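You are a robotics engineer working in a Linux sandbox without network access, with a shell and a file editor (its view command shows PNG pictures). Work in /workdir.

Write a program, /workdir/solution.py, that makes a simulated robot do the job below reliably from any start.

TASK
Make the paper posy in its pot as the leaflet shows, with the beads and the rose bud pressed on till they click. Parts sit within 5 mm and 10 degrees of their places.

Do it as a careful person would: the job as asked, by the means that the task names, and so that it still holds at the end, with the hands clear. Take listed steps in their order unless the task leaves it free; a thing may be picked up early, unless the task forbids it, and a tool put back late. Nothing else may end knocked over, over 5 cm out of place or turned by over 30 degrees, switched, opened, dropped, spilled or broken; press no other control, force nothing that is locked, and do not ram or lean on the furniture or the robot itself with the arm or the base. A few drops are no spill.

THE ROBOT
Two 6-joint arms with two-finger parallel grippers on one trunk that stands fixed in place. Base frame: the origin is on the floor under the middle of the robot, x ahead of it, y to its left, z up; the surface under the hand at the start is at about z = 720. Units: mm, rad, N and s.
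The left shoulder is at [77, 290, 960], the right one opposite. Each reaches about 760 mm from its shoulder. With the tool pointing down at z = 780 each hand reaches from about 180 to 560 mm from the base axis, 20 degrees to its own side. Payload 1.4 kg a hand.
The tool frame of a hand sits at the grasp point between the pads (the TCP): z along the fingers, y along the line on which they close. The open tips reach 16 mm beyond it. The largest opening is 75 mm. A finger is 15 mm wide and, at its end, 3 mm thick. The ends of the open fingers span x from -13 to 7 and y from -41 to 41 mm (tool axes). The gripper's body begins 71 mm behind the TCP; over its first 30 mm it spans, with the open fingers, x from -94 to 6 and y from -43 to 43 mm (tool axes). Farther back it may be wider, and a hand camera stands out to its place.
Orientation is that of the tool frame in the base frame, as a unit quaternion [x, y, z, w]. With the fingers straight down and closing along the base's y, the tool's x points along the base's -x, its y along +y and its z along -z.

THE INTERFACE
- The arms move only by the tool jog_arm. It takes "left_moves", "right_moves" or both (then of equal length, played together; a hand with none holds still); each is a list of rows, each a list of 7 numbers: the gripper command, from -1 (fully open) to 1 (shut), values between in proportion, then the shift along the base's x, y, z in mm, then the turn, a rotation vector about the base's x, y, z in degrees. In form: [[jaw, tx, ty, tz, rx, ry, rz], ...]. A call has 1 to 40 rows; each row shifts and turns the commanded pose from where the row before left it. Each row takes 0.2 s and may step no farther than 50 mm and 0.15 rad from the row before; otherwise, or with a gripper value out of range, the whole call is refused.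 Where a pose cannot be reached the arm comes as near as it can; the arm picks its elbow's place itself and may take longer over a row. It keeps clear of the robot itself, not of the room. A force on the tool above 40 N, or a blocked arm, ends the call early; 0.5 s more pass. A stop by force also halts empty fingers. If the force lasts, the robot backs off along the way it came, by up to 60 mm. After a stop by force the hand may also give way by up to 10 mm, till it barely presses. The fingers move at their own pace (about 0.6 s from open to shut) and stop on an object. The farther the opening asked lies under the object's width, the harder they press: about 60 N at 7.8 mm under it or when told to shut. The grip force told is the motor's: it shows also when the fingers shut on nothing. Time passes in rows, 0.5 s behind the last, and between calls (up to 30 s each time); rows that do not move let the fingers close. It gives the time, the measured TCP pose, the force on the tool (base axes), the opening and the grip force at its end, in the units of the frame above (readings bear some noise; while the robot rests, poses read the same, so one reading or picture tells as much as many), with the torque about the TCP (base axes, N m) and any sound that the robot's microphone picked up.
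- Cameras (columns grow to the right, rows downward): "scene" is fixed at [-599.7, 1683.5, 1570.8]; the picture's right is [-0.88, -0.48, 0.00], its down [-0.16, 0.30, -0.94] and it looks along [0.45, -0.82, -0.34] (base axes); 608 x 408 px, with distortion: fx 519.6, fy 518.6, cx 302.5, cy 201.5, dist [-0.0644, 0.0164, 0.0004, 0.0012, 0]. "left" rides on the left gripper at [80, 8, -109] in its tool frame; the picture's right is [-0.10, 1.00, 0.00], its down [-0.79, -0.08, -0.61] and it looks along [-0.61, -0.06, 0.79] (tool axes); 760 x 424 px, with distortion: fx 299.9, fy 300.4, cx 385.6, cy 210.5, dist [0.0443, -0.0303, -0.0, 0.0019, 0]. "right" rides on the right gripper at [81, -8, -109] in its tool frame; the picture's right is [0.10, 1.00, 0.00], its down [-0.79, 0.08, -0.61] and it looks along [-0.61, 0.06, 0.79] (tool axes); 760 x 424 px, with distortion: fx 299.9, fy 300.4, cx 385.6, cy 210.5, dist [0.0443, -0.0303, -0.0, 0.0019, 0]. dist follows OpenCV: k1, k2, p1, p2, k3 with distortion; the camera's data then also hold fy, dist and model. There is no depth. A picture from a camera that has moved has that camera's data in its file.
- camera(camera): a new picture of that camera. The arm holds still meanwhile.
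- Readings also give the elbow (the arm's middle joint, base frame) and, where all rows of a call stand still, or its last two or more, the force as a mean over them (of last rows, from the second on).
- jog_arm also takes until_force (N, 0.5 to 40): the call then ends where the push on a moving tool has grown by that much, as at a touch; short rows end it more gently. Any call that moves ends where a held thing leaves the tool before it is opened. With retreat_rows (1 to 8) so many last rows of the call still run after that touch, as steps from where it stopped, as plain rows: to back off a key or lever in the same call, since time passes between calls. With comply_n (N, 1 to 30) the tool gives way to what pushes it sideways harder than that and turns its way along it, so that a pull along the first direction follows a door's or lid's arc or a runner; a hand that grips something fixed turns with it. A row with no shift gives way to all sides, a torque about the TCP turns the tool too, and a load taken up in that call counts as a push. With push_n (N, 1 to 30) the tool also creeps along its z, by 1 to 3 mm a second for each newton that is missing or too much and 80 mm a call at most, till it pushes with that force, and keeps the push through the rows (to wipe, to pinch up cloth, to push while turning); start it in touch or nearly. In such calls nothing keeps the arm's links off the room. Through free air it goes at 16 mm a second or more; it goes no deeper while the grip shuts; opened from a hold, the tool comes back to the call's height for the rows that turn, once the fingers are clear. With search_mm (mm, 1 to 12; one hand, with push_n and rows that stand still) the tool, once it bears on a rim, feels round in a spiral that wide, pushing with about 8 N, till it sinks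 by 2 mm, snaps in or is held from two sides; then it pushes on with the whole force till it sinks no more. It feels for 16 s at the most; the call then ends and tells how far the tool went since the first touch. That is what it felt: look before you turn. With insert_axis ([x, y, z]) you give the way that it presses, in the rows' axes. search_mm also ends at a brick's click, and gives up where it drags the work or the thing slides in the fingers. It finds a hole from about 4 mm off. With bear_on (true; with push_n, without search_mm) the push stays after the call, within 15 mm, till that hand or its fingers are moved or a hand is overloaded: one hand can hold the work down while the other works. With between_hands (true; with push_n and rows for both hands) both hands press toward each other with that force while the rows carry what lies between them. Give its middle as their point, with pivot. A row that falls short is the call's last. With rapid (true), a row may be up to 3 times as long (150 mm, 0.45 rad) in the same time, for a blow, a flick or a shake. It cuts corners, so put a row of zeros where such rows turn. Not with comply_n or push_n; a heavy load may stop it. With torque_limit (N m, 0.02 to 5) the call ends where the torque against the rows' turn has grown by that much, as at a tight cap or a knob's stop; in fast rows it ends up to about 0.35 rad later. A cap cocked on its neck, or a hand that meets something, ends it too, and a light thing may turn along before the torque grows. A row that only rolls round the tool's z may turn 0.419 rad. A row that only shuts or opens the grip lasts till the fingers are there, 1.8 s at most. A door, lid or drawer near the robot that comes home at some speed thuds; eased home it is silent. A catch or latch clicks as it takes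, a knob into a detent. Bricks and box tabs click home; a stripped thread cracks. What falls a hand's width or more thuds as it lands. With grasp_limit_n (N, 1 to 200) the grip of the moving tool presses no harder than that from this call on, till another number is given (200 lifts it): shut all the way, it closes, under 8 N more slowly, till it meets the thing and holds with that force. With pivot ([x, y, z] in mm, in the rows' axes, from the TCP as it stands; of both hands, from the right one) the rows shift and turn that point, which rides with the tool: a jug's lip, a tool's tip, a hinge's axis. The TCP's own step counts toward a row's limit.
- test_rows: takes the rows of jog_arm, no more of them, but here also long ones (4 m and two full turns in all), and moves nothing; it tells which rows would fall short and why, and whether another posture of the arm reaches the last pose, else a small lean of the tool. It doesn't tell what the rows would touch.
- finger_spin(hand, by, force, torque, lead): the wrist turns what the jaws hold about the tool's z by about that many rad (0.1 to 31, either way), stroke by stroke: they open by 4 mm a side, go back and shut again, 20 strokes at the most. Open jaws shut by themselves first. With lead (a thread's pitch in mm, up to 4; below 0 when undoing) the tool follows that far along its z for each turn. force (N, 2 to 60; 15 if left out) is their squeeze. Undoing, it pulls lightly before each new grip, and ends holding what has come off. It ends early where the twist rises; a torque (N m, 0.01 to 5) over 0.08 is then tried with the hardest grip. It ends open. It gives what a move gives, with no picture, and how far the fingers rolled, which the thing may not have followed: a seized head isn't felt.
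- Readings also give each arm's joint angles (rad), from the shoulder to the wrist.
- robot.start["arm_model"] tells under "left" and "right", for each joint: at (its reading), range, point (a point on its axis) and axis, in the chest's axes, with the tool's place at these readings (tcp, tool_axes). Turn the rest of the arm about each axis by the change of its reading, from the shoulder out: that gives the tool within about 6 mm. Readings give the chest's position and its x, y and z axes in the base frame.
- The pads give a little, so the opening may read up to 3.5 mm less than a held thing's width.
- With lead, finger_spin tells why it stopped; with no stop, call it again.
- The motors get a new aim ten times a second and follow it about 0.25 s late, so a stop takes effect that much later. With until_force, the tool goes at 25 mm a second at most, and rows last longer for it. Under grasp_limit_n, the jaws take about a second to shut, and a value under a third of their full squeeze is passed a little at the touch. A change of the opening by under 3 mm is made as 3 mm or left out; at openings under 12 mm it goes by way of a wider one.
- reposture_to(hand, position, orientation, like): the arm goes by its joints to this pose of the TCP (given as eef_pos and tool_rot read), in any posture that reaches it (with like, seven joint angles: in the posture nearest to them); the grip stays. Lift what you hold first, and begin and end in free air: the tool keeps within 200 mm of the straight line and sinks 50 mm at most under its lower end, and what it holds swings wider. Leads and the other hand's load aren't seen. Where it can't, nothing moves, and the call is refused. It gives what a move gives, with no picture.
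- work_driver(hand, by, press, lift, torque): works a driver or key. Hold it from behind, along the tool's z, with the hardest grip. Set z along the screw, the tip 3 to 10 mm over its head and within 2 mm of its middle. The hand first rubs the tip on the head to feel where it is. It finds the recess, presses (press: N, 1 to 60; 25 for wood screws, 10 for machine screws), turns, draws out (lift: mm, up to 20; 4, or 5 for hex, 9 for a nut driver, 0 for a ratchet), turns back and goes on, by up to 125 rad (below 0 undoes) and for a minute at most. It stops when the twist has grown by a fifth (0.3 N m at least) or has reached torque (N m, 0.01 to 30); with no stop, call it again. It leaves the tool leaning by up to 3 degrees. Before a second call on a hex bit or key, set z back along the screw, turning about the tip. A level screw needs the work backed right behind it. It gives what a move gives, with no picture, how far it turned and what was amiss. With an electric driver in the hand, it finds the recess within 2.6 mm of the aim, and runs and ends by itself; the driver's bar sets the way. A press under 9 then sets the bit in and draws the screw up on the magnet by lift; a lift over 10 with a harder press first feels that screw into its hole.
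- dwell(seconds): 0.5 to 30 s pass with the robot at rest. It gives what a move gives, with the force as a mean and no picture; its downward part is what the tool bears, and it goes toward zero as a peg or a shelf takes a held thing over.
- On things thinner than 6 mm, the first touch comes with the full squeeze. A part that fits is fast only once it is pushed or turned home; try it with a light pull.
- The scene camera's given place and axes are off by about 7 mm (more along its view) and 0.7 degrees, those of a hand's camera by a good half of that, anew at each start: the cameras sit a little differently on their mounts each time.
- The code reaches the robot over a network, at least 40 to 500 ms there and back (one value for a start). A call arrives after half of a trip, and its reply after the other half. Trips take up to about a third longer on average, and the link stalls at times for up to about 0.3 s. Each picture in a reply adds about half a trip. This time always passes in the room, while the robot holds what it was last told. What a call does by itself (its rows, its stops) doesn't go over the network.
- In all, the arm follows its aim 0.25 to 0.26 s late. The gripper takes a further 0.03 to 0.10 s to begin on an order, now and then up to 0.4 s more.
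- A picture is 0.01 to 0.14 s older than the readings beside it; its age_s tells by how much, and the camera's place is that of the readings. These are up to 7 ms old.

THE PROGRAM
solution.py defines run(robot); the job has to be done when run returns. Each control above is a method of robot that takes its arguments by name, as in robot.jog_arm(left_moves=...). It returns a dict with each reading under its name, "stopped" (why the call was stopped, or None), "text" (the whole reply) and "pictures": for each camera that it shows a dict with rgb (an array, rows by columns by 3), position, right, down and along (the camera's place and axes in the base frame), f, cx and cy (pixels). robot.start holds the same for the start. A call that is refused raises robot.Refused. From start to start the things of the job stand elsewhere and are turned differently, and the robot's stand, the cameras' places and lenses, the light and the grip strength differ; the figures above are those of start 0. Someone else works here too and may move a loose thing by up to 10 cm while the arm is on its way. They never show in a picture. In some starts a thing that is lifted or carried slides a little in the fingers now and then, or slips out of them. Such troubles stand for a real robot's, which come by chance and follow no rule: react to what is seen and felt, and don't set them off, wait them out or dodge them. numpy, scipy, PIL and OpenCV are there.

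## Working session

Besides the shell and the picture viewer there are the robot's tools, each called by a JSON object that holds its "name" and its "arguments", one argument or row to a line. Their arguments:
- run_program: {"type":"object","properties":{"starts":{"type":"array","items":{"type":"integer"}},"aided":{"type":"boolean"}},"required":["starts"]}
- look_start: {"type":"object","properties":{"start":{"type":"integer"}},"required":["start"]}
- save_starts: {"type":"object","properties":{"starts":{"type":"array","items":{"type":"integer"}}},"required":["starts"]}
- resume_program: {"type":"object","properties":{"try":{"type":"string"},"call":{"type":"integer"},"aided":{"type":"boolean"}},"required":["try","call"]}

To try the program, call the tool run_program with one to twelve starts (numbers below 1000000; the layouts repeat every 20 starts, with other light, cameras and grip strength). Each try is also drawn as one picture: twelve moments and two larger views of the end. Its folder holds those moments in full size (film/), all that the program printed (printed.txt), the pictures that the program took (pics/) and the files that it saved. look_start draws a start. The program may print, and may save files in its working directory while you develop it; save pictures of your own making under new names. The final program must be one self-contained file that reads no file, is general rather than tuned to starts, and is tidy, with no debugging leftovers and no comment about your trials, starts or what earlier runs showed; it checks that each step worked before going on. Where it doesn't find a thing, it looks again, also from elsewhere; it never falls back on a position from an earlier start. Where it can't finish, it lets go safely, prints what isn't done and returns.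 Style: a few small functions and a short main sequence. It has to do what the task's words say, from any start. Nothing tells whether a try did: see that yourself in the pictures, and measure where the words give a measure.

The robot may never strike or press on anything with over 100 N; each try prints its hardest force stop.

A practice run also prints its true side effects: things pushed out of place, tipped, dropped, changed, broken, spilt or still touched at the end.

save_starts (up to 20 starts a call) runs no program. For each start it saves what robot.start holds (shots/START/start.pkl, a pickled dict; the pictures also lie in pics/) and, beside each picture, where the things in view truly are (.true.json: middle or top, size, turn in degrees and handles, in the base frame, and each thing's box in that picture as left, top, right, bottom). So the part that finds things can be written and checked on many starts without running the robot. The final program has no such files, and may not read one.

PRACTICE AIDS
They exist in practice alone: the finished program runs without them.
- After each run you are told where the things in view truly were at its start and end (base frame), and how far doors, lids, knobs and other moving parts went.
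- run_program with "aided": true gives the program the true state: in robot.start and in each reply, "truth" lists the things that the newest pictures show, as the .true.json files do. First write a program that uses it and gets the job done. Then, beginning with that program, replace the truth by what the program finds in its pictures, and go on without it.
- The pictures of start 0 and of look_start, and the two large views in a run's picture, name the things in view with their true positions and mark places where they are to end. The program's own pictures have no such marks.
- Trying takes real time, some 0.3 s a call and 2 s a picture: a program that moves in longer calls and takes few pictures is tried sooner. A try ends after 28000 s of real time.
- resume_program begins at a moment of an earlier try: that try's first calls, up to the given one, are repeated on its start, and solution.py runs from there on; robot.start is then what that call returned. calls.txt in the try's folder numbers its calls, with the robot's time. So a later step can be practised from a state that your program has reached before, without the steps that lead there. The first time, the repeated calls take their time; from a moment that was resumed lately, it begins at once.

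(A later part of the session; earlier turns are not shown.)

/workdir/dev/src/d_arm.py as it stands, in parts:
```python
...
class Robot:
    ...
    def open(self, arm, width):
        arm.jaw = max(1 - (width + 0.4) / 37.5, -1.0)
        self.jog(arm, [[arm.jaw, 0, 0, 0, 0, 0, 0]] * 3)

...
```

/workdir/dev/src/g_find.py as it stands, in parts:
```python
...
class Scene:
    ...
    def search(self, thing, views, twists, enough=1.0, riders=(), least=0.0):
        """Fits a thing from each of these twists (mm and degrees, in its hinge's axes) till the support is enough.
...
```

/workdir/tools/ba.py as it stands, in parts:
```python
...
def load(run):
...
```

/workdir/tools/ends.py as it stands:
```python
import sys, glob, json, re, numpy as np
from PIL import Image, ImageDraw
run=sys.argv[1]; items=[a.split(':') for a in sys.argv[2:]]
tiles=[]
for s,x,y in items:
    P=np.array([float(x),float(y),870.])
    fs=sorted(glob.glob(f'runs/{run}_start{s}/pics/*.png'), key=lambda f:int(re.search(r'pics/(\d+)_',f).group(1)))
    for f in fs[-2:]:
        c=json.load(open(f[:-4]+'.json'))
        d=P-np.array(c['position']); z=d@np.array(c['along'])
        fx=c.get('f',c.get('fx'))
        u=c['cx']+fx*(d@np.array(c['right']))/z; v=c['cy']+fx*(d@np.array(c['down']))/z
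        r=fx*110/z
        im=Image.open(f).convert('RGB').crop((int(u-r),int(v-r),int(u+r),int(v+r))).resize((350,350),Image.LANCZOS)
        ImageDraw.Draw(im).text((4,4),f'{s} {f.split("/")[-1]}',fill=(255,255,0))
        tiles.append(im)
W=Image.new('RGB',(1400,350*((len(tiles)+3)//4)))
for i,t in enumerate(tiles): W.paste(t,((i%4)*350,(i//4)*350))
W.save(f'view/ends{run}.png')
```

View /workdir/view/ends031.png

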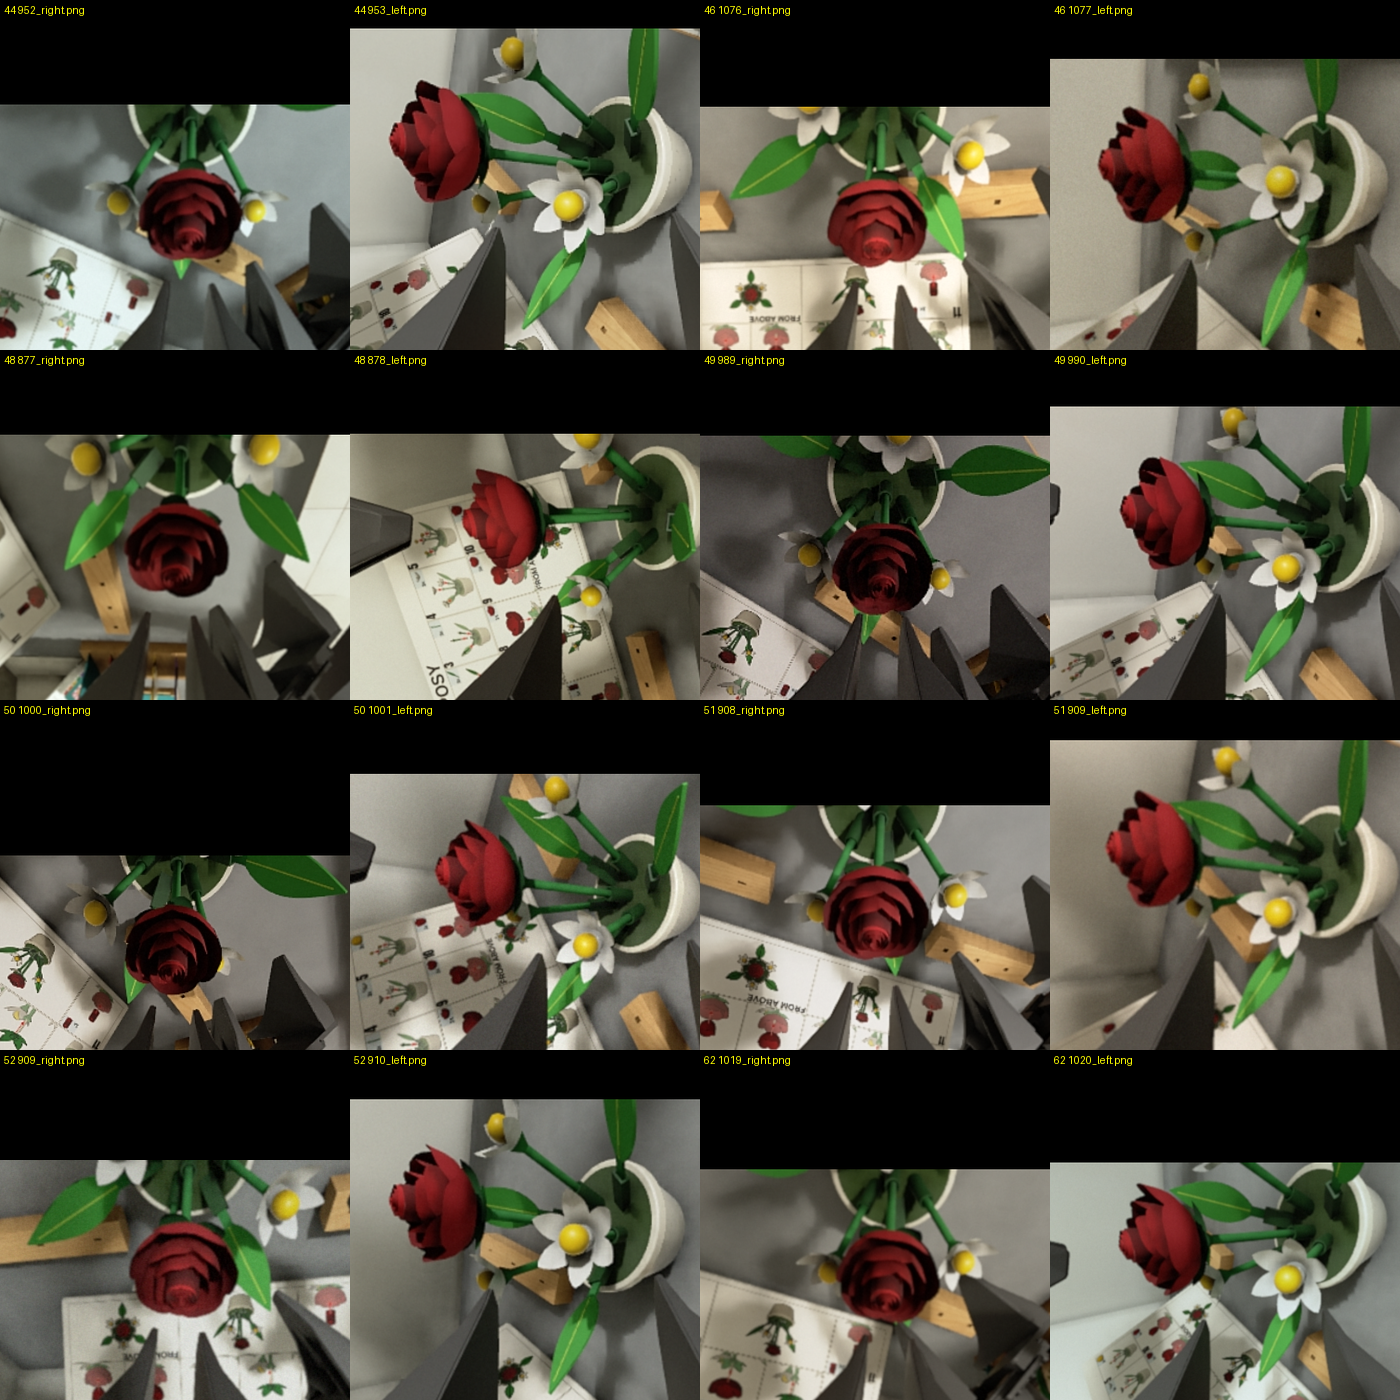

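{"name": "run_program", "arguments": {
  "starts": [53,54,55,57,58,59,60,61]
}}

```text
start 53: the program ran to its end; ended at 1759 s after 843 calls; force stops 0; side effects: none; picture: runs/032_start53/film.png
truly, at the start (base frame, mm): posy pot middle [479.0, -183.0, 763.0], turned -132.0 degrees; paper leaf middle [489.0, -307.0, 782.0], turned 0.0 degrees; paper leaf middle [489.0, -373.0, 782.0], turned 0.0 degrees; paper leaf middle [489.0, -439.0, 782.0], turned 0.0 degrees; short stem middle [490.0, 102.0, 770.0], turned -90.0 degrees; star flower middle [392.0, -453.0, 728.0], turned -35.0 degrees; short stem middle [490.0, 52.0, 770.0], turned -90.0 degrees; star flower middle [635.0, -474.0, 728.0], turned -90.0 degrees; short stem middle [490.0, 2.0, 770.0], turned -90.0 degrees; star flower middle [299.0, -460.0, 728.0], turned -146.0 degrees; long stem middle [490.0, -48.0, 791.0], turned -90.0 degrees; rose calyx middle [410.0, 80.0, 725.0], turned 23.0 degrees; large petal cup middle [348.0, -107.0, 733.0], turned 172.0 degrees; middle petal cup middle [377.0, -13.0, 733.0], turned -177.0 degrees; small petal cup middle [418.0, -343.0, 732.0], turned -60.0 degrees; yellow bead middle [282.0, 1.0, 727.0], turned -9.0 degrees
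truly, at the end (base frame, mm): posy pot middle [374.0, -82.0, 763.0], turned 4.0 degrees; paper leaf middle [378.0, -151.0, 821.0], turned 94.0 degrees; paper leaf middle [432.0, -44.0, 821.0], turned 34.0 degrees; paper leaf middle [312.0, -52.0, 821.0], turned 154.0 degrees; short stem middle [371.0, -43.0, 823.0], turned 144.0 degrees; star flower middle [424.0, -107.0, 858.0], turned 36.0 degrees; short stem middle [342.0, -104.0, 823.0], turned -173.0 degrees; star flower middle [370.0, -26.0, 858.0], turned -15.0 degrees; short stem middle [409.0, -99.0, 823.0], turned -95.0 degrees; star flower middle [328.0, -114.0, 858.0], turned 109.0 degrees; long stem middle [374.0, -82.0, 848.0], turned -130.0 degrees; rose calyx middle [375.0, -80.0, 890.0], turned 67.0 degrees; large petal cup middle [374.0, -82.0, 902.0], turned -98.0 degrees; middle petal cup middle [374.0, -82.0, 906.0], turned 138.0 degrees; small petal cup middle [374.0, -82.0, 909.0], turned -116.0 degrees; yellow bead middle [370.0, -25.0, 862.0], turned -111.0 degrees
The posy is finished.

start 54: the program ran to its end; ended at 2036 s after 934 calls; force stops 0; side effects: none; picture: runs/032_start54/film.png
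truly, at the start (base frame, mm): posy pot middle [558.0, -113.0, 763.0], turned -86.0 degrees; paper leaf middle [539.0, -257.0, 782.0], turned 0.0 degrees; paper leaf middle [539.0, -323.0, 782.0], turned 0.0 degrees; paper leaf middle [539.0, -389.0, 782.0], turned 0.0 degrees; short stem middle [540.0, 152.0, 770.0], turned -90.0 degrees; star flower middle [350.0, -288.0, 728.0], turned -62.0 degrees; short stem middle [540.0, 102.0, 770.0], turned -90.0 degrees; star flower middle [472.0, -461.0, 728.0], turned -160.0 degrees; short stem middle [540.0, 52.0, 770.0], turned -90.0 degrees; star flower middle [469.0, -282.0, 728.0], turned 176.0 degrees; long stem middle [540.0, 2.0, 791.0], turned -90.0 degrees; rose calyx middle [660.0, 147.0, 725.0], turned -98.0 degrees; large petal cup middle [378.0, -18.0, 733.0], turned -25.0 degrees; middle petal cup middle [370.0, 180.0, 733.0], turned 54.0 degrees; small petal cup middle [356.0, -163.0, 732.0], turned 88.0 degrees; yellow bead middle [463.0, -50.0, 727.0], turned 86.0 degrees
truly, at the end (base frame, mm): posy pot middle [396.0, -91.0, 763.0], turned 121.0 degrees; paper leaf middle [397.0, -160.0, 821.0], turned 91.0 degrees; paper leaf middle [455.0, -56.0, 821.0], turned 31.0 degrees; paper leaf middle [335.0, -58.0, 821.0], turned -29.0 degrees; short stem middle [395.0, -52.0, 823.0], turned 134.0 degrees; star flower middle [348.0, -120.0, 858.0], turned 161.0 degrees; short stem middle [362.0, -111.0, 823.0], turned 169.0 degrees; star flower middle [445.0, -118.0, 858.0], turned -149.0 degrees; short stem middle [430.0, -110.0, 823.0], turned -114.0 degrees; star flower middle [394.0, -35.0, 858.0], turned 142.0 degrees; long stem middle [395.0, -90.0, 848.0], turned -148.0 degrees; rose calyx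 middle [393.0, -89.0, 890.0], turned 161.0 degrees; large petal cup middle [395.0, -89.0, 902.0], turned -29.0 degrees; middle petal cup middle [395.0, -89.0, 906.0], turned -53.0 degrees; small petal cup middle [395.0, -89.0, 910.0], turned -154.0 degrees; yellow bead middle [347.0, -121.0, 862.0], turned -126.0 degrees
At 1157 s: the bead isn't where it should be.
The posy is finished.

start 55: the program ran to its end; ended at 1950 s after 956 calls; force stops 0; side effects: none; picture: runs/032_start55/film.png
truly, at the start (base frame, mm): posy pot middle [510.0, -45.0, 763.0], turned 123.0 degrees; paper leaf middle [489.0, -207.0, 782.0], turned 0.0 degrees; paper leaf middle [489.0, -273.0, 782.0], turned 0.0 degrees; paper leaf middle [489.0, -339.0, 782.0], turned 0.0 degrees; short stem middle [490.0, 202.0, 770.0], turned -90.0 degrees; star flower middle [375.0, -145.0, 728.0], turned 84.0 degrees; short stem middle [490.0, 152.0, 770.0], turned -90.0 degrees; star flower middle [381.0, -221.0, 728.0], turned 1.0 degrees; short stem middle [490.0, 102.0, 770.0], turned -90.0 degrees; star flower middle [368.0, -298.0, 728.0], turned 105.0 degrees; long stem middle [490.0, 52.0, 791.0], turned -90.0 degrees; rose calyx middle [623.0, 211.0, 725.0], turned 134.0 degrees; large petal cup middle [347.0, 172.0, 733.0], turned 177.0 degrees; middle petal cup middle [340.0, 37.0, 733.0], turned -53.0 degrees; small petal cup middle [528.0, -161.0, 732.0], turned -33.0 degrees; yellow bead middle [381.0, -71.0, 727.0], turned -33.0 degrees
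truly, at the end (base frame, mm): posy pot middle [387.0, -89.0, 763.0], turned -117.0 degrees; paper leaf middle [392.0, -158.0, 821.0], turned 93.0 degrees; paper leaf middle [445.0, -52.0, 821.0], turned 33.0 degrees; paper leaf middle [326.0, -57.0, 821.0], turned -27.0 degrees; short stem middle [385.0, -50.0, 823.0], turned 3.0 degrees; star flower middle [384.0, -33.0, 858.0], turned 148.0 degrees; short stem middle [354.0, -111.0, 823.0], turned 158.0 degrees; star flower middle [340.0, -121.0, 858.0], turned -153.0 degrees; short stem middle [421.0, -107.0, 823.0], turned -117.0 degrees; star flower middle [437.0, -115.0, 858.0], turned 28.0 degrees; long stem middle [387.0, -89.0, 848.0], turned -143.0 degrees; rose calyx middle [388.0, -87.0, 890.0], turned 60.0 degrees; large petal cup middle [387.0, -89.0, 902.0], turned 123.0 degrees; middle petal cup middle [386.0, -89.0, 906.0], turned 120.0 degrees; small petal cup middle [386.0, -89.0, 910.0], turned -64.0 degrees; yellow bead middle [438.0, -115.0, 862.0], turned -10.0 degrees
At 1341 s: the bead doesn't go in.
The posy is finished.

start 57: the program ran to its end; ended at 1792 s after 863 calls; force stops 0; side effects: none; picture: runs/032_start57/film.png
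truly, at the start (base frame, mm): posy pot middle [559.0, -60.0, 763.0], turned 157.0 degrees; paper leaf middle [539.0, -157.0, 782.0], turned 0.0 degrees; paper leaf middle [539.0, -223.0, 782.0], turned 0.0 degrees; paper leaf middle [539.0, -289.0, 782.0], turned 0.0 degrees; short stem middle [540.0, 252.0, 770.0], turned -90.0 degrees; star flower middle [391.0, 167.0, 728.0], turned -29.0 degrees; short stem middle [540.0, 202.0, 770.0], turned -90.0 degrees; star flower middle [630.0, -351.0, 728.0], turned -93.0 degrees; short stem middle [540.0, 152.0, 770.0], turned -90.0 degrees; star flower middle [341.0, -123.0, 728.0], turned 27.0 degrees; long stem middle [540.0, 102.0, 791.0], turned -90.0 degrees; rose calyx middle [625.0, 259.0, 725.0], turned 11.0 degrees; large petal cup middle [354.0, 257.0, 733.0], turned -171.0 degrees; middle petal cup middle [418.0, 13.0, 733.0], turned -169.0 degrees; small petal cup middle [595.0, -204.0, 732.0], turned 145.0 degrees; yellow bead middle [493.0, -189.0, 727.0], turned -41.0 degrees
truly, at the end (base frame, mm): posy pot middle [397.0, -99.0, 763.0], turned -118.0 degrees; paper leaf middle [336.0, -67.0, 821.0], turned -28.0 degrees; paper leaf middle [399.0, -168.0, 821.0], turned 92.0 degrees; paper leaf middle [456.0, -63.0, 821.0], turned 32.0 degrees; short stem middle [364.0, -120.0, 823.0], turned -163.0 degrees; star flower middle [396.0, -43.0, 858.0], turned 166.0 degrees; short stem middle [396.0, -60.0, 823.0], turned 145.0 degrees; star flower middle [447.0, -126.0, 858.0], turned -102.0 degrees; short stem middle [431.0, -118.0, 823.0], turned -116.0 degrees; star flower middle [349.0, -129.0, 858.0], turned -154.0 degrees; long stem middle [397.0, -99.0, 848.0], turned -145.0 degrees; rose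 calyx middle [399.0, -100.0, 890.0], turned -9.0 degrees; large petal cup middle [397.0, -99.0, 902.0], turned 175.0 degrees; middle petal cup middle [397.0, -100.0, 906.0], turned -85.0 degrees; small petal cup middle [397.0, -99.0, 909.0], turned 62.0 degrees; yellow bead middle [349.0, -129.0, 862.0], turned 172.0 degrees
At 255 s: the right arm was stopped: out of reach.
The posy is finished.

start 58: the program ran to its end; ended at 1768 s after 860 calls; force stops 0; side effects: none; picture: runs/032_start58/film.png
truly, at the start (base frame, mm): posy pot middle [573.0, -106.0, 763.0], turned -178.0 degrees; paper leaf middle [539.0, -257.0, 782.0], turned 0.0 degrees; paper leaf middle [539.0, -323.0, 782.0], turned 0.0 degrees; paper leaf middle [539.0, -389.0, 782.0], turned 0.0 degrees; short stem middle [540.0, 152.0, 770.0], turned -90.0 degrees; star flower middle [477.0, -414.0, 728.0], turned -145.0 degrees; short stem middle [540.0, 102.0, 770.0], turned -90.0 degrees; star flower middle [352.0, -453.0, 728.0], turned 91.0 degrees; short stem middle [540.0, 52.0, 770.0], turned -90.0 degrees; star flower middle [635.0, -434.0, 728.0], turned -33.0 degrees; long stem middle [540.0, 2.0, 791.0], turned -90.0 degrees; rose calyx middle [434.0, 97.0, 725.0], turned -52.0 degrees; large petal cup middle [400.0, -1.0, 733.0], turned 33.0 degrees; middle petal cup middle [434.0, -228.0, 733.0], turned -118.0 degrees; small petal cup middle [426.0, -163.0, 732.0], turned 129.0 degrees; yellow bead middle [468.0, -36.0, 727.0], turned -87.0 degrees
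truly, at the end (base frame, mm): posy pot middle [397.0, -39.0, 763.0], turned 8.0 degrees; paper leaf middle [409.0, -107.0, 821.0], turned 98.0 degrees; paper leaf middle [450.0, 4.0, 821.0], turned 38.0 degrees; paper leaf middle [332.0, -14.0, 821.0], turned -22.0 degrees; short stem middle [391.0, -1.0, 823.0], turned 147.0 degrees; star flower middle [353.0, -74.0, 858.0], turned 42.0 degrees; short stem middle [366.0, -64.0, 823.0], turned 158.0 degrees; star flower middle [449.0, -59.0, 858.0], turned -143.0 degrees; short stem middle [433.0, -53.0, 823.0], turned -108.0 degrees; star flower middle [389.0, 16.0, 858.0], turned 43.0 degrees; long stem middle [397.0, -40.0, 848.0], turned -126.0 degrees; rose calyx middle [400.0, -42.0, 890.0], turned -38.0 degrees; large petal cup middle [398.0, -41.0, 902.0], turned 73.0 degrees; middle petal cup middle [399.0, -41.0, 906.0], turned -103.0 degrees; small petal cup middle [399.0, -41.0, 910.0], turned 127.0 degrees; yellow bead middle [450.0, -60.0, 862.0], turned 44.0 degrees
At 1255 s: the calyx isn't where it should be.
At 1584 s: the small cup isn't where it should be.
The posy is finished.

start 59: the program ran to its end; ended at 1651 s after 888 calls; force stops 0; side effects: none; picture: runs/032_start59/film.png
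truly, at the start (base frame, mm): posy pot middle [553.0, -181.0, 763.0], turned -169.0 degrees; paper leaf middle [539.0, -307.0, 782.0], turned 0.0 degrees; paper leaf middle [539.0, -373.0, 782.0], turned 0.0 degrees; paper leaf middle [539.0, -439.0, 782.0], turned 0.0 degrees; short stem middle [540.0, 102.0, 770.0], turned -90.0 degrees; star flower middle [368.0, -230.0, 728.0], turned -171.0 degrees; short stem middle [540.0, 52.0, 770.0], turned -90.0 degrees; star flower middle [490.0, -525.0, 728.0], turned 167.0 degrees; short stem middle [540.0, 2.0, 770.0], turned -90.0 degrees; star flower middle [454.0, -395.0, 728.0], turned -123.0 degrees; long stem middle [540.0, -48.0, 791.0], turned -90.0 degrees; rose calyx middle [419.0, -11.0, 725.0], turned -124.0 degrees; large petal cup middle [630.0, 132.0, 733.0], turned 106.0 degrees; middle petal cup middle [330.0, 38.0, 733.0], turned -49.0 degrees; small petal cup middle [597.0, -33.0, 732.0], turned 172.0 degrees; yellow bead middle [484.0, -52.0, 727.0], turned -125.0 degrees
truly, at the end (base frame, mm): posy pot middle [378.0, -113.0, 763.0], turned 119.0 degrees; paper leaf middle [319.0, -77.0, 821.0], turned 149.0 degrees; paper leaf middle [439.0, -80.0, 821.0], turned -151.0 degrees; paper leaf middle [378.0, -182.0, 821.0], turned 89.0 degrees; short stem middle [345.0, -132.0, 823.0], turned 152.0 degrees; star flower middle [330.0, -141.0, 858.0], turned 11.0 degrees; short stem middle [378.0, -74.0, 823.0], turned 135.0 degrees; star flower middle [427.0, -141.0, 858.0], turned -87.0 degrees; short stem middle [412.0, -132.0, 823.0], turned -119.0 degrees; star flower middle [378.0, -57.0, 858.0], turned -91.0 degrees; long stem middle [378.0, -113.0, 848.0], turned -119.0 degrees;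 rose calyx middle [377.0, -115.0, 890.0], turned -90.0 degrees; large petal cup middle [377.0, -113.0, 902.0], turned 62.0 degrees; middle petal cup middle [377.0, -113.0, 906.0], turned -33.0 degrees; small petal cup middle [377.0, -113.0, 910.0], turned -167.0 degrees; yellow bead middle [329.0, -141.0, 862.0], turned 63.0 degrees
The posy is finished.

start 60: the program ran to its end; ended at 2116 s after 895 calls; force stops 0; side effects: none; picture: runs/032_start60/film.png
truly, at the start (base frame, mm): posy pot middle [518.0, -77.0, 763.0], turned 86.0 degrees; paper leaf middle [489.0, -257.0, 782.0], turned 0.0 degrees; paper leaf middle [489.0, -323.0, 782.0], turned 0.0 degrees; paper leaf middle [489.0, -389.0, 782.0], turned 0.0 degrees; short stem middle [490.0, 152.0, 770.0], turned -90.0 degrees; star flower middle [358.0, -331.0, 728.0], turned 110.0 degrees; short stem middle [490.0, 102.0, 770.0], turned -90.0 degrees; star flower middle [328.0, -483.0, 728.0], turned 117.0 degrees; short stem middle [490.0, 52.0, 770.0], turned -90.0 degrees; star flower middle [477.0, -464.0, 728.0], turned 164.0 degrees; long stem middle [490.0, 2.0, 791.0], turned -90.0 degrees; rose calyx middle [613.0, 180.0, 725.0], turned 120.0 degrees; large petal cup middle [365.0, -86.0, 733.0], turned -58.0 degrees; middle petal cup middle [346.0, 134.0, 733.0], turned -97.0 degrees; small petal cup middle [524.0, -186.0, 732.0], turned 71.0 degrees; yellow bead middle [382.0, -198.0, 727.0], turned 45.0 degrees
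truly, at the end (base frame, mm): posy pot middle [376.0, -59.0, 763.0], turned -113.0 degrees; paper leaf middle [387.0, -127.0, 821.0], turned 97.0 degrees; paper leaf middle [431.0, -17.0, 821.0], turned 37.0 degrees; paper leaf middle [313.0, -31.0, 821.0], turned -23.0 degrees; short stem middle [372.0, -20.0, 823.0], turned 94.0 degrees; star flower middle [428.0, -81.0, 858.0], turned 64.0 degrees; short stem middle [345.0, -82.0, 823.0], turned 28.0 degrees; star flower middle [370.0, -3.0, 858.0], turned -140.0 degrees; short stem middle [412.0, -74.0, 823.0], turned -96.0 degrees; star flower middle [331.0, -92.0, 858.0], turned 112.0 degrees; long stem middle [376.0, -59.0, 848.0], turned -109.0 degrees; rose calyx middle [378.0, -58.0, 890.0], turned 14.0 degrees; large petal cup middle [376.0, -59.0, 902.0], turned -102.0 degrees; middle petal cup middle [356.0, 52.0, 733.0], turned 132.0 degrees; small petal cup middle [445.0, 43.0, 733.0], turned 13.0 degrees; yellow bead middle [330.0, -93.0, 862.0], turned -137.0 degrees
At 1738 s: the small cup isn't where it should be.
At 1998 s: the bud doesn't go in.
Not in place: middle cup, small cup.

start 61: the program ran to its end; ended at 1650 s after 795 calls; force stops 0; side effects: none; picture: runs/032_start61/film.png
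truly, at the start (base frame, mm): posy pot middle [503.0, -161.0, 763.0], turned -106.0 degrees; paper leaf middle [489.0, -257.0, 782.0], turned 0.0 degrees; paper leaf middle [489.0, -323.0, 782.0], turned 0.0 degrees; paper leaf middle [489.0, -389.0, 782.0], turned 0.0 degrees; short stem middle [490.0, 152.0, 770.0], turned -90.0 degrees; star flower middle [582.0, -470.0, 728.0], turned 18.0 degrees; short stem middle [490.0, 102.0, 770.0], turned -90.0 degrees; star flower middle [413.0, -474.0, 728.0], turned -55.0 degrees; short stem middle [490.0, 52.0, 770.0], turned -90.0 degrees; star flower middle [322.0, -341.0, 728.0], turned 169.0 degrees; long stem middle [490.0, 2.0, 791.0], turned -90.0 degrees; rose calyx middle [311.0, -73.0, 725.0], turned 13.0 degrees; large petal cup middle [349.0, 65.0, 733.0], turned -153.0 degrees; middle petal cup middle [303.0, 167.0, 733.0], turned -138.0 degrees; small petal cup middle [430.0, -260.0, 732.0], turned 157.0 degrees; yellow bead middle [321.0, -169.0, 727.0], turned 144.0 degrees
truly, at the end (base frame, mm): posy pot middle [387.0, -68.0, 763.0], turned 7.0 degrees; paper leaf middle [396.0, -136.0, 821.0], turned 97.0 degrees; paper leaf middle [442.0, -27.0, 821.0], turned 37.0 degrees; paper leaf middle [323.0, -40.0, 821.0], turned -23.0 degrees; short stem middle [382.0, -29.0, 823.0], turned -2.0 degrees; star flower middle [381.0, -12.0, 858.0], turned 83.0 degrees; short stem middle [355.0, -91.0, 823.0], turned 167.0 degrees; star flower middle [438.0, -90.0, 858.0], turned 55.0 degrees; short stem middle [422.0, -84.0, 823.0], turned -93.0 degrees; star flower middle [342.0, -102.0, 858.0], turned 27.0 degrees; long stem middle [387.0, -69.0, 848.0], turned -129.0 degrees; rose calyx middle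 [388.0, -68.0, 890.0], turned 46.0 degrees; large petal cup middle [387.0, -70.0, 902.0], turned 170.0 degrees; middle petal cup middle [386.0, -71.0, 906.0], turned -168.0 degrees; small petal cup middle [387.0, -70.0, 910.0], turned 160.0 degrees; yellow bead middle [341.0, -102.0, 862.0], turned -106.0 degrees
At 1004 s: the calyx isn't where it should be.
The posy is finished.
```

```bash
cd /workdir && python tools/ends.py 032 53:374:-82 54:396:-91 55:387:-89 57:397:-99 58:397:-39 59:378:-113 60:376:-59 61:387:-68; wc -l dev/src/*.py
```

```text
    77 dev/src/a_geometry.py
   136 dev/src/b_shapes.py
   221 dev/src/c_vision.py
   245 dev/src/d_arm.py
   141 dev/src/e_calibrate.py
   180 dev/src/f_space.py
   362 dev/src/g_find.py
   303 dev/src/h_plan.py
   514 dev/src/i_work.py
   243 dev/src/j_job.py
  2422 total
```

View /workdir/view/ends032.png

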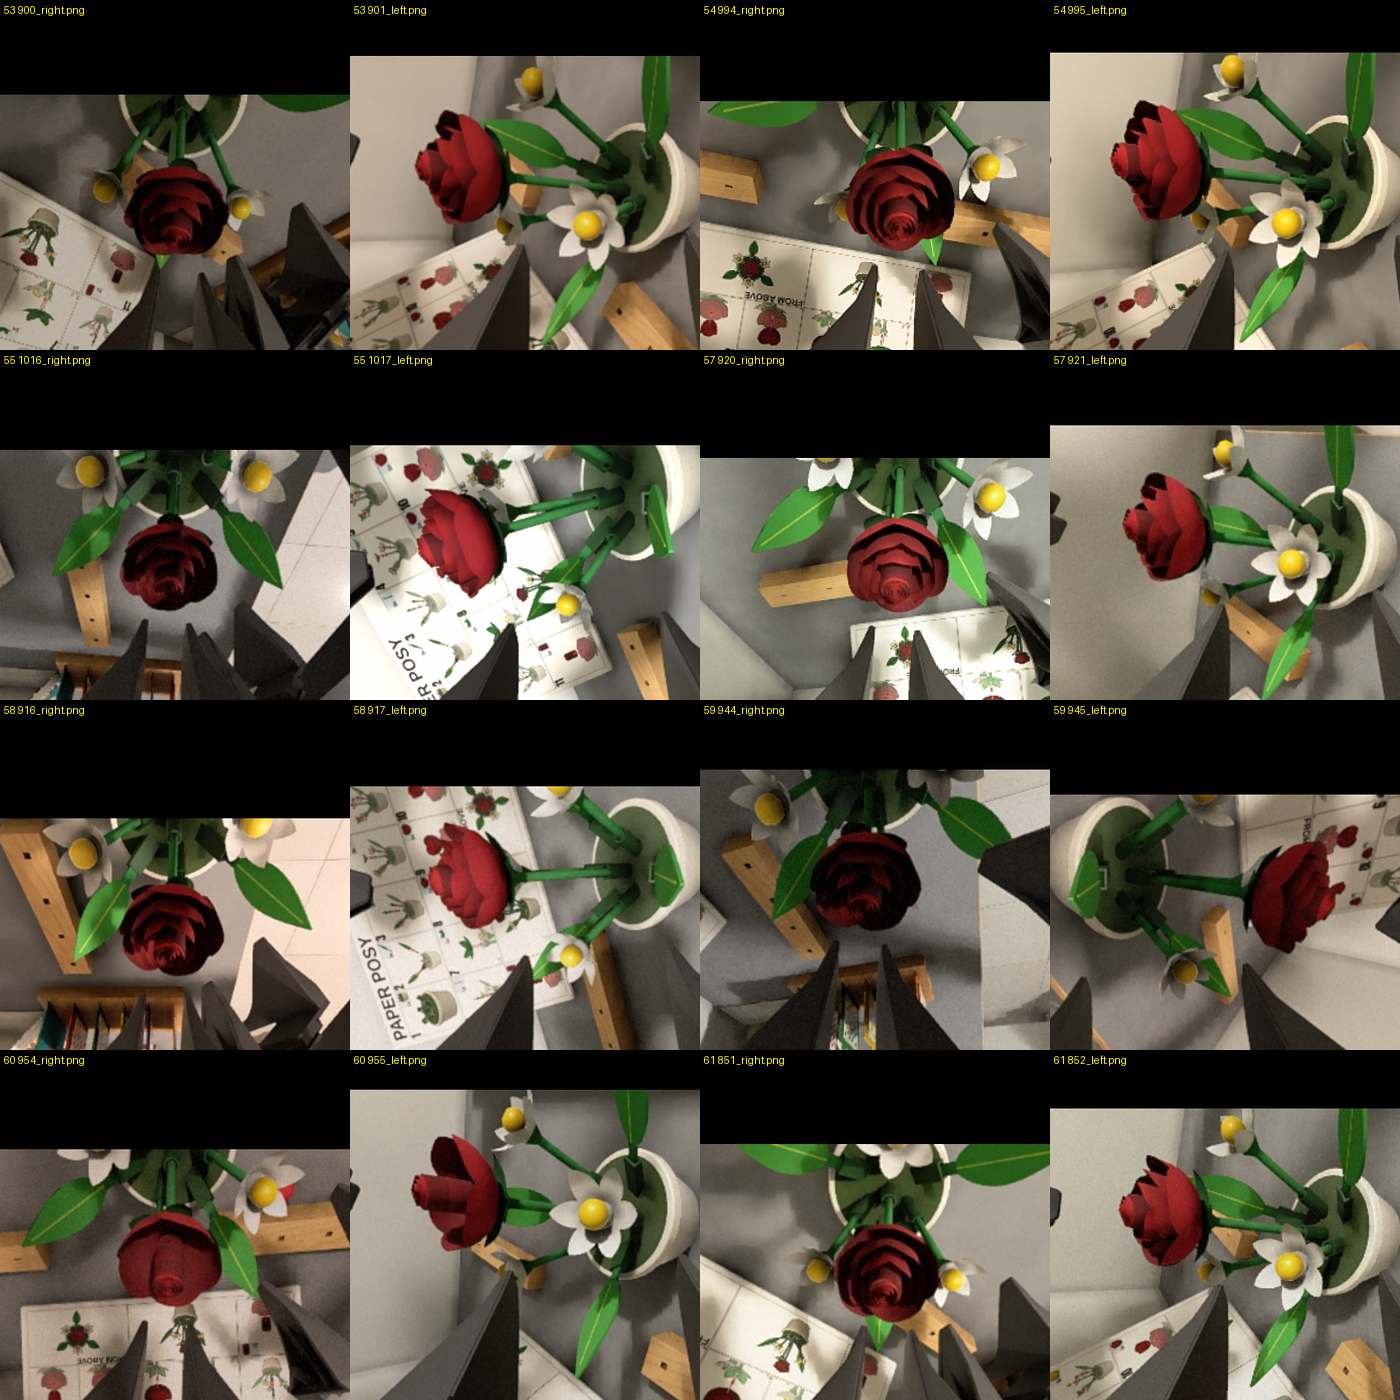

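View /workdir/runs/032_start60/film.png

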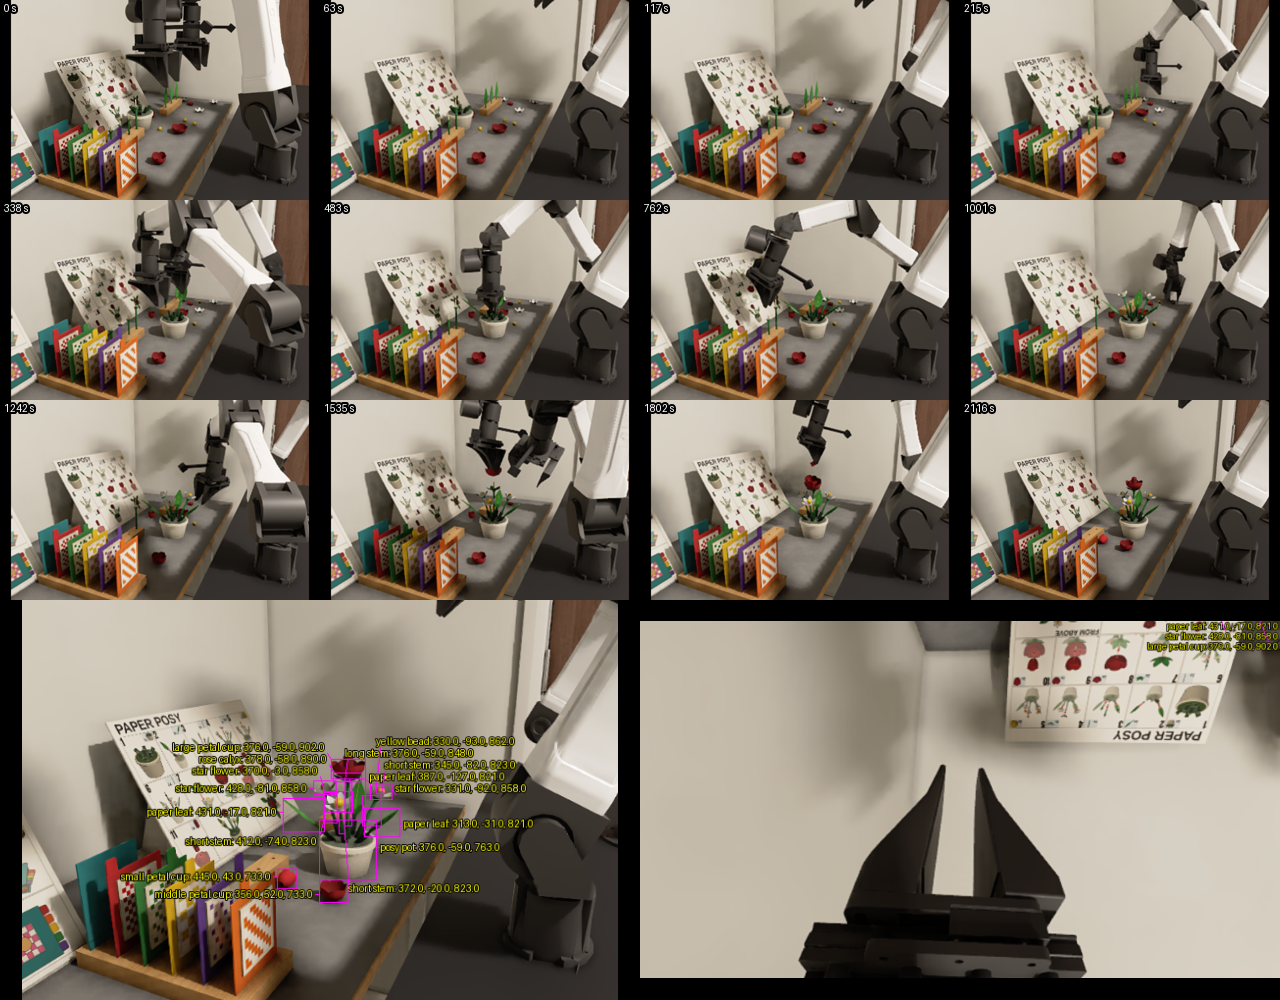

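```bash
cd /workdir && python - <<'E'
import glob, json, re, numpy as np
from PIL import Image, ImageDraw
run='runs/032_start60'
calls=[l.split() for l in open(run+'/calls.txt') if l[0].isdigit()]
cams=[(int(c[0]),float(c[1])) for c in calls if c[3]=='camera']
fs=sorted(glob.glob(run+'/pics/*.png'), key=lambda f:int(re.search(r'pics/(\d+)_',f).group(1)))
fs=[f for f in fs if not f.split('/')[-1].startswith('000_')]
print(len(fs),len(cams))
P=np.array([376,-59,925.])
tiles=[]
for f,(n,t) in zip(fs[::-1],cams[::-1]):
    if t<1790: break
    c=json.load(open(f[:-4]+'.json'))
    d=P-np.array(c['position']); z=d@np.array(c['along']); fx=c['f']
    u=c['cx']+fx*(d@np.array(c['right']))/z; v=c['cy']+fx*(d@np.array(c['down']))/z
    r=fx*65/abs(z)
    im=Image.open(f).convert('RGB')
    if z>0 and 0<u<760 and -20<v<440: im=im.crop((int(u-r),int(v-r),int(u+r),int(v+r)))
    im=im.resize((200,200),Image.LANCZOS)
    ImageDraw.Draw(im).text((4,4),f'{t:.0f} c{n} {f.split("/")[-1][:-4]}',fill=(255,255,0))
    tiles.append(im)
tiles=tiles[::-1]
W=Image.new('RGB',(1600,200*((len(tiles)+7)//8)))
for i,t in enumerate(tiles): W.paste(t,((i%8)*200,(i//8)*200))
W.save('view/s60.png'); print(len(tiles))
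E
cat dev/src/j_job.py
```

```text
288 288
41


# ---------------------------------------------------------------- the job

def steps_of(scene):
    """The leaflet's steps in their order: for each, the parts and their seats."""
    def socket(mouth, spins=ANY_TURN):
        return Seat(scene.pot, mouth @ shift(z=-22), 22, spins=spins)

    def pin(stem, height, drops, **more):
        return Seat(stem, shift(z=height), stem.height - height, drops, **more)

    rose = zip([scene.calyx, *scene.cups], (102, 105.5, 109.5, 113.5), ((2, 5, 8), (2, 5, 8), (11, 13), (10, 11)))
    return [(scene.leaves, [socket(mouth, (0, 180)) for mouth in FLAT_SOCKETS]),
            (scene.stems, [socket(mouth) for mouth in ROUND_SOCKETS]),
            (scene.flowers, [pin(stem, 75, (1.5, 3, 5), spins=range(0, 360, 60)) for stem in scene.stems]),
            (scene.beads, [pin(stem, 80, (1,), clicks=True) for stem in scene.stems]),
            ([scene.long_stem], [socket(MIDDLE_SOCKET)]),
            *[([thing], [pin(scene.long_stem, height, drops)]) for thing, height, drops in rose],
            ([scene.bud], [pin(scene.long_stem, 117.5, (8, 9), clicks=True)])]


def rehearse(scene, steps):
    """Seats the parts in thought, and tells whether the hands can do that."""
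    for things, seats in steps:
        if things[0] in scene.loose:
            fits = ((thing, seat, plan_free_fit(scene, thing, seat)) for thing, seat in zip(things, seats))
        else:
            fits = pair_off(scene, things, seats)
        for thing, seat, plan in fits:
            note("    rehearse", thing.name, merit_of(plan), plan and plan.arm.name)
            if merit_of(plan) < 9:
                return False
            thing.attach(seat.host, seat.pose)
    return True


def choose_pot_place(scene, steps):
    """Where the pot is to stand: near the robot, with a round socket facing the right arm."""
    places, room = room_on_table(scene, scene.loose)
    spots, right, left = places[:, :3, 3], *scene.robot.arms
    crowd = sum(1 - ramp(np.linalg.norm((spots - thing.centre)[:, :2], axis=1), 90, 130) for thing in scene.loose[1:])
    costs = abs(distance_from(right, spots) - 380) + np.maximum(distance_from(left, spots) - 520, 0) + 20 * crowd
    costs += 2 * np.maximum(370 - spots[:, 0], 0) - np.minimum(room, 100)
    for place in spread_out(places, np.where(room > 65, costs, np.inf), 25, 20):
        outward = inverse(scene.bench)[:3, :3] @ (place - foot_of(1))[:3, 3]
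        place = place @ turn(Z * np.arctan2(outward[1], outward[0])) @ about(Z, 60)
        note("  pot place", place[:2, 3])
        with scene.imagined():
            for thing in scene.loose:
                thing.lose()
            scene.lay(scene.pot, place)
            for leaf, seat in zip(*steps[0]):
                leaf.attach(scene.pot, seat.pose)
            if rehearse(scene, steps[1:4]):
                return place
    raise Trouble("there is no place for the pot")


def recover(scene):
    """After trouble: notes what has slipped from the fingers, and draws the hands back."""
    robot = scene.robot
    for arm in robot.arms:
        thing = arm.held
        robot.jog(arm, [[arm.jaw, 0, 0, 0, 0, 0, 0]] * 5)
        if thing is not None and not grips(arm, arm.grip):
            thing.lose()
            arm.held = None
        if arm.held is not scene.pot:
            arm.push = np.zeros(3)
        if arm.held is None and arm.jaw > 0.99:
            robot.open(arm, min(arm.opening + 14, 75))
        if scene.space().gap(arm, arm.joints, arm.opening, arm.carried)[0] < 10:
            back = arm.tool @ shift(z=-30) if arm.held is None else arm.tool @ pose(30 * arm.held.local[:3, 2])
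            path = straight(arm, arm.tool, back)
            robot.follow(arm, [arm.joints, *path[arm.slack(path) > 0.05]])


def attempt(scene, action):
    """What the action returns; None after trouble, from which the hands are drawn back."""
    try:
        return action()
    except Trouble as trouble:
        note("TROUBLE", trouble)
        print(f"At {scene.robot.time:.0f} s: {trouble}.")
    with contextlib.suppress(Trouble):
        recover(scene)
    return None


def find_lost(scene, things):
    for thing in [*scene.loose, *things]:
        if thing.pose is None:
            seek(scene, thing)


def persist(scene, thing, action):
    """Repeats an action on a thing till it tells that its work is done, finding first what is lost."""
    deadline = scene.robot.time + PATIENCE
    for _ in range(TRIES):
        find_lost(scene, [thing])
        if attempt(scene, action):
            return
        if scene.robot.time > deadline:
            break
    raise Trouble(f"the {thing.name} can't be brought to its place")


TRIES, PATIENCE = 12, 620


def make_room(scene, thing):
    """Moves a part that lies where the posy is to stand or would be shut in by it; tells whether it is clear."""
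    spot = scene.pot_place[:3, 3]
    if np.linalg.norm((thing.centre - spot)[:2]) > POSY_RADIUS - 20 and thing.parent is scene.racks:
        return True
    relay(scene, thing)
    return False


def pot_stands_right(scene):
    twists = [twist_between(scene.pot.pose, scene.pot_place @ about(Z, angle)) / IN_DEGREES for angle in (0, 120, 240)]
    return min(map(np.linalg.norm, twists)) < 15 and scene.pot.parent is scene.racks


def turn_pot(scene, thing, seat):
    """Stands the pot at its place, turned so that the part can be brought to this seat."""
    goals = []
    for angle in (0, 120, 240):
        with scene.imagined():
            scene.lay(scene.pot, scene.pot_place @ about(Z, angle))
            goals.append((merit_of(plan_fit(scene, thing, seat)), scene.pot.pose))
    best = max(merit for merit, _ in goals)
    goals = np.array([goal for merit, goal in goals if merit > min(best - 1, FAIR)])
    plan = plan_move(scene, scene.pot, goals, grip=easiest_grip(scene, scene.pot)[0])
    if plan is None and isinstance(thing.parent, Arm):
        put_back(scene, thing.parent)
    else:
        shift_to(scene, scene.pot, plan)


def seated(thing, seat):
    if thing.parent is not seat.host or thing.pose is None or thing.doubts:
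        return False
    aside, height, lean = seat.offset(thing)
    return aside < 3 and abs(height) < 3 and lean < 8 and seat.clicked == seat.clicks


def bring_nearer(scene, thing, seat):
    """Fits a part that is on the table or in a hand, or does what has to come before that."""
    plan = plan_fit(scene, thing, seat)
    if thing in scene.leaves and (merit_of(plan) < FAIR or not pot_stands_right(scene)):
        turn_pot(scene, thing, seat)
    elif thing in scene.loose and merit_of(plan) < min(10, merit_of(onward := plan_free_fit(scene, thing, seat)) - 3):
        relay(scene, thing, onward)
    elif plan is not None:
        fit_on(scene, thing, seat, plan)
    elif isinstance(thing.parent, Arm):
        put_back(scene, thing.parent)
    else:
        turn_pot(scene, thing, seat)


def seat_part(scene, thing, seat):
    """Does the next thing that brings the part to its seat, and tells whether it is there."""
    if thing.doubts and not isinstance(thing.parent, Arm):
        look_again(scene, thing)
    elif thing.doubts > 1:
        empty_hand(scene, thing.parent)
    elif thing.parent is seat.host:
        bring_home(scene, thing, seat)
    else:
        bring_nearer(scene, thing, seat)
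    return seated(thing, seat)


def unseated(things, seats):
    return [thing for thing in things if not any(seated(thing, seat) for seat in seats)]


def do_step(scene, things, seats):
    while left := unseated(things, seats):
        checkpoint(scene)
        find_lost(scene, left)
        free = [seat for seat in seats if not any(seated(thing, seat) for thing in things)]
        thing, seat, _ = pair_off(scene, left, free)[0]
        persist(scene, thing, functools.partial(seat_part, scene, thing, seat))


def look_round(robot):
    """Calibrates the arms and finds everything."""
    views = survey(robot)
    scene = Scene(robot, views, calibrate(robot, views))
    for thing in [thing for thing in scene.loose if not scene.find(thing, views)]:
        seek(scene, thing, views)
    scene.level(views)
    scene.steps = steps_of(scene)
    return scene


def clear_place(scene):
    """Chooses the posy's place and moves the parts that lie there."""
    scene.pot_place = choose_pot_place(scene, scene.steps)
    checkpoint(scene)
    for thing in scene.loose[1:]:
        persist(scene, thing, functools.partial(make_room, scene, thing))


def empty_hand(scene, arm):
    if arm.held is scene.pot:
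        set_down(scene, arm, scene.pot.last, LIFT)
    elif arm.held in scene.loose:
        relay(scene, arm.held)
    elif arm.held is not None:
        put_back(scene, arm)


def finish(scene):
    """Empties the hands, takes them out of the way and tells what isn't done."""
    for arm in scene.robot.arms:
        for action in (empty_hand, empty_hand, lay_down, lay_down):
            if arm.held is not None:
                attempt(scene, functools.partial(action, scene, arm))
    for arm in scene.robot.arms * 2:
        attempt(scene, functools.partial(park, scene, arm))
    missing = [thing.name for things, seats in scene.steps for thing in unseated(things, seats)]
    print(f"Not in place: {', '.join(missing)}." if missing else "The posy is finished.")


def run(robot):
    try:
        scene = look_round(Robot(robot))
    except Trouble as trouble:
        print(f"Nothing is done: {trouble}.")
        return
    try:
        clear_place(scene)
        for things, seats in scene.steps:
            do_step(scene, things, seats)
    except Trouble as trouble:
        print(f"Stopped: {trouble}.")
    finally:
        finish(scene)
```

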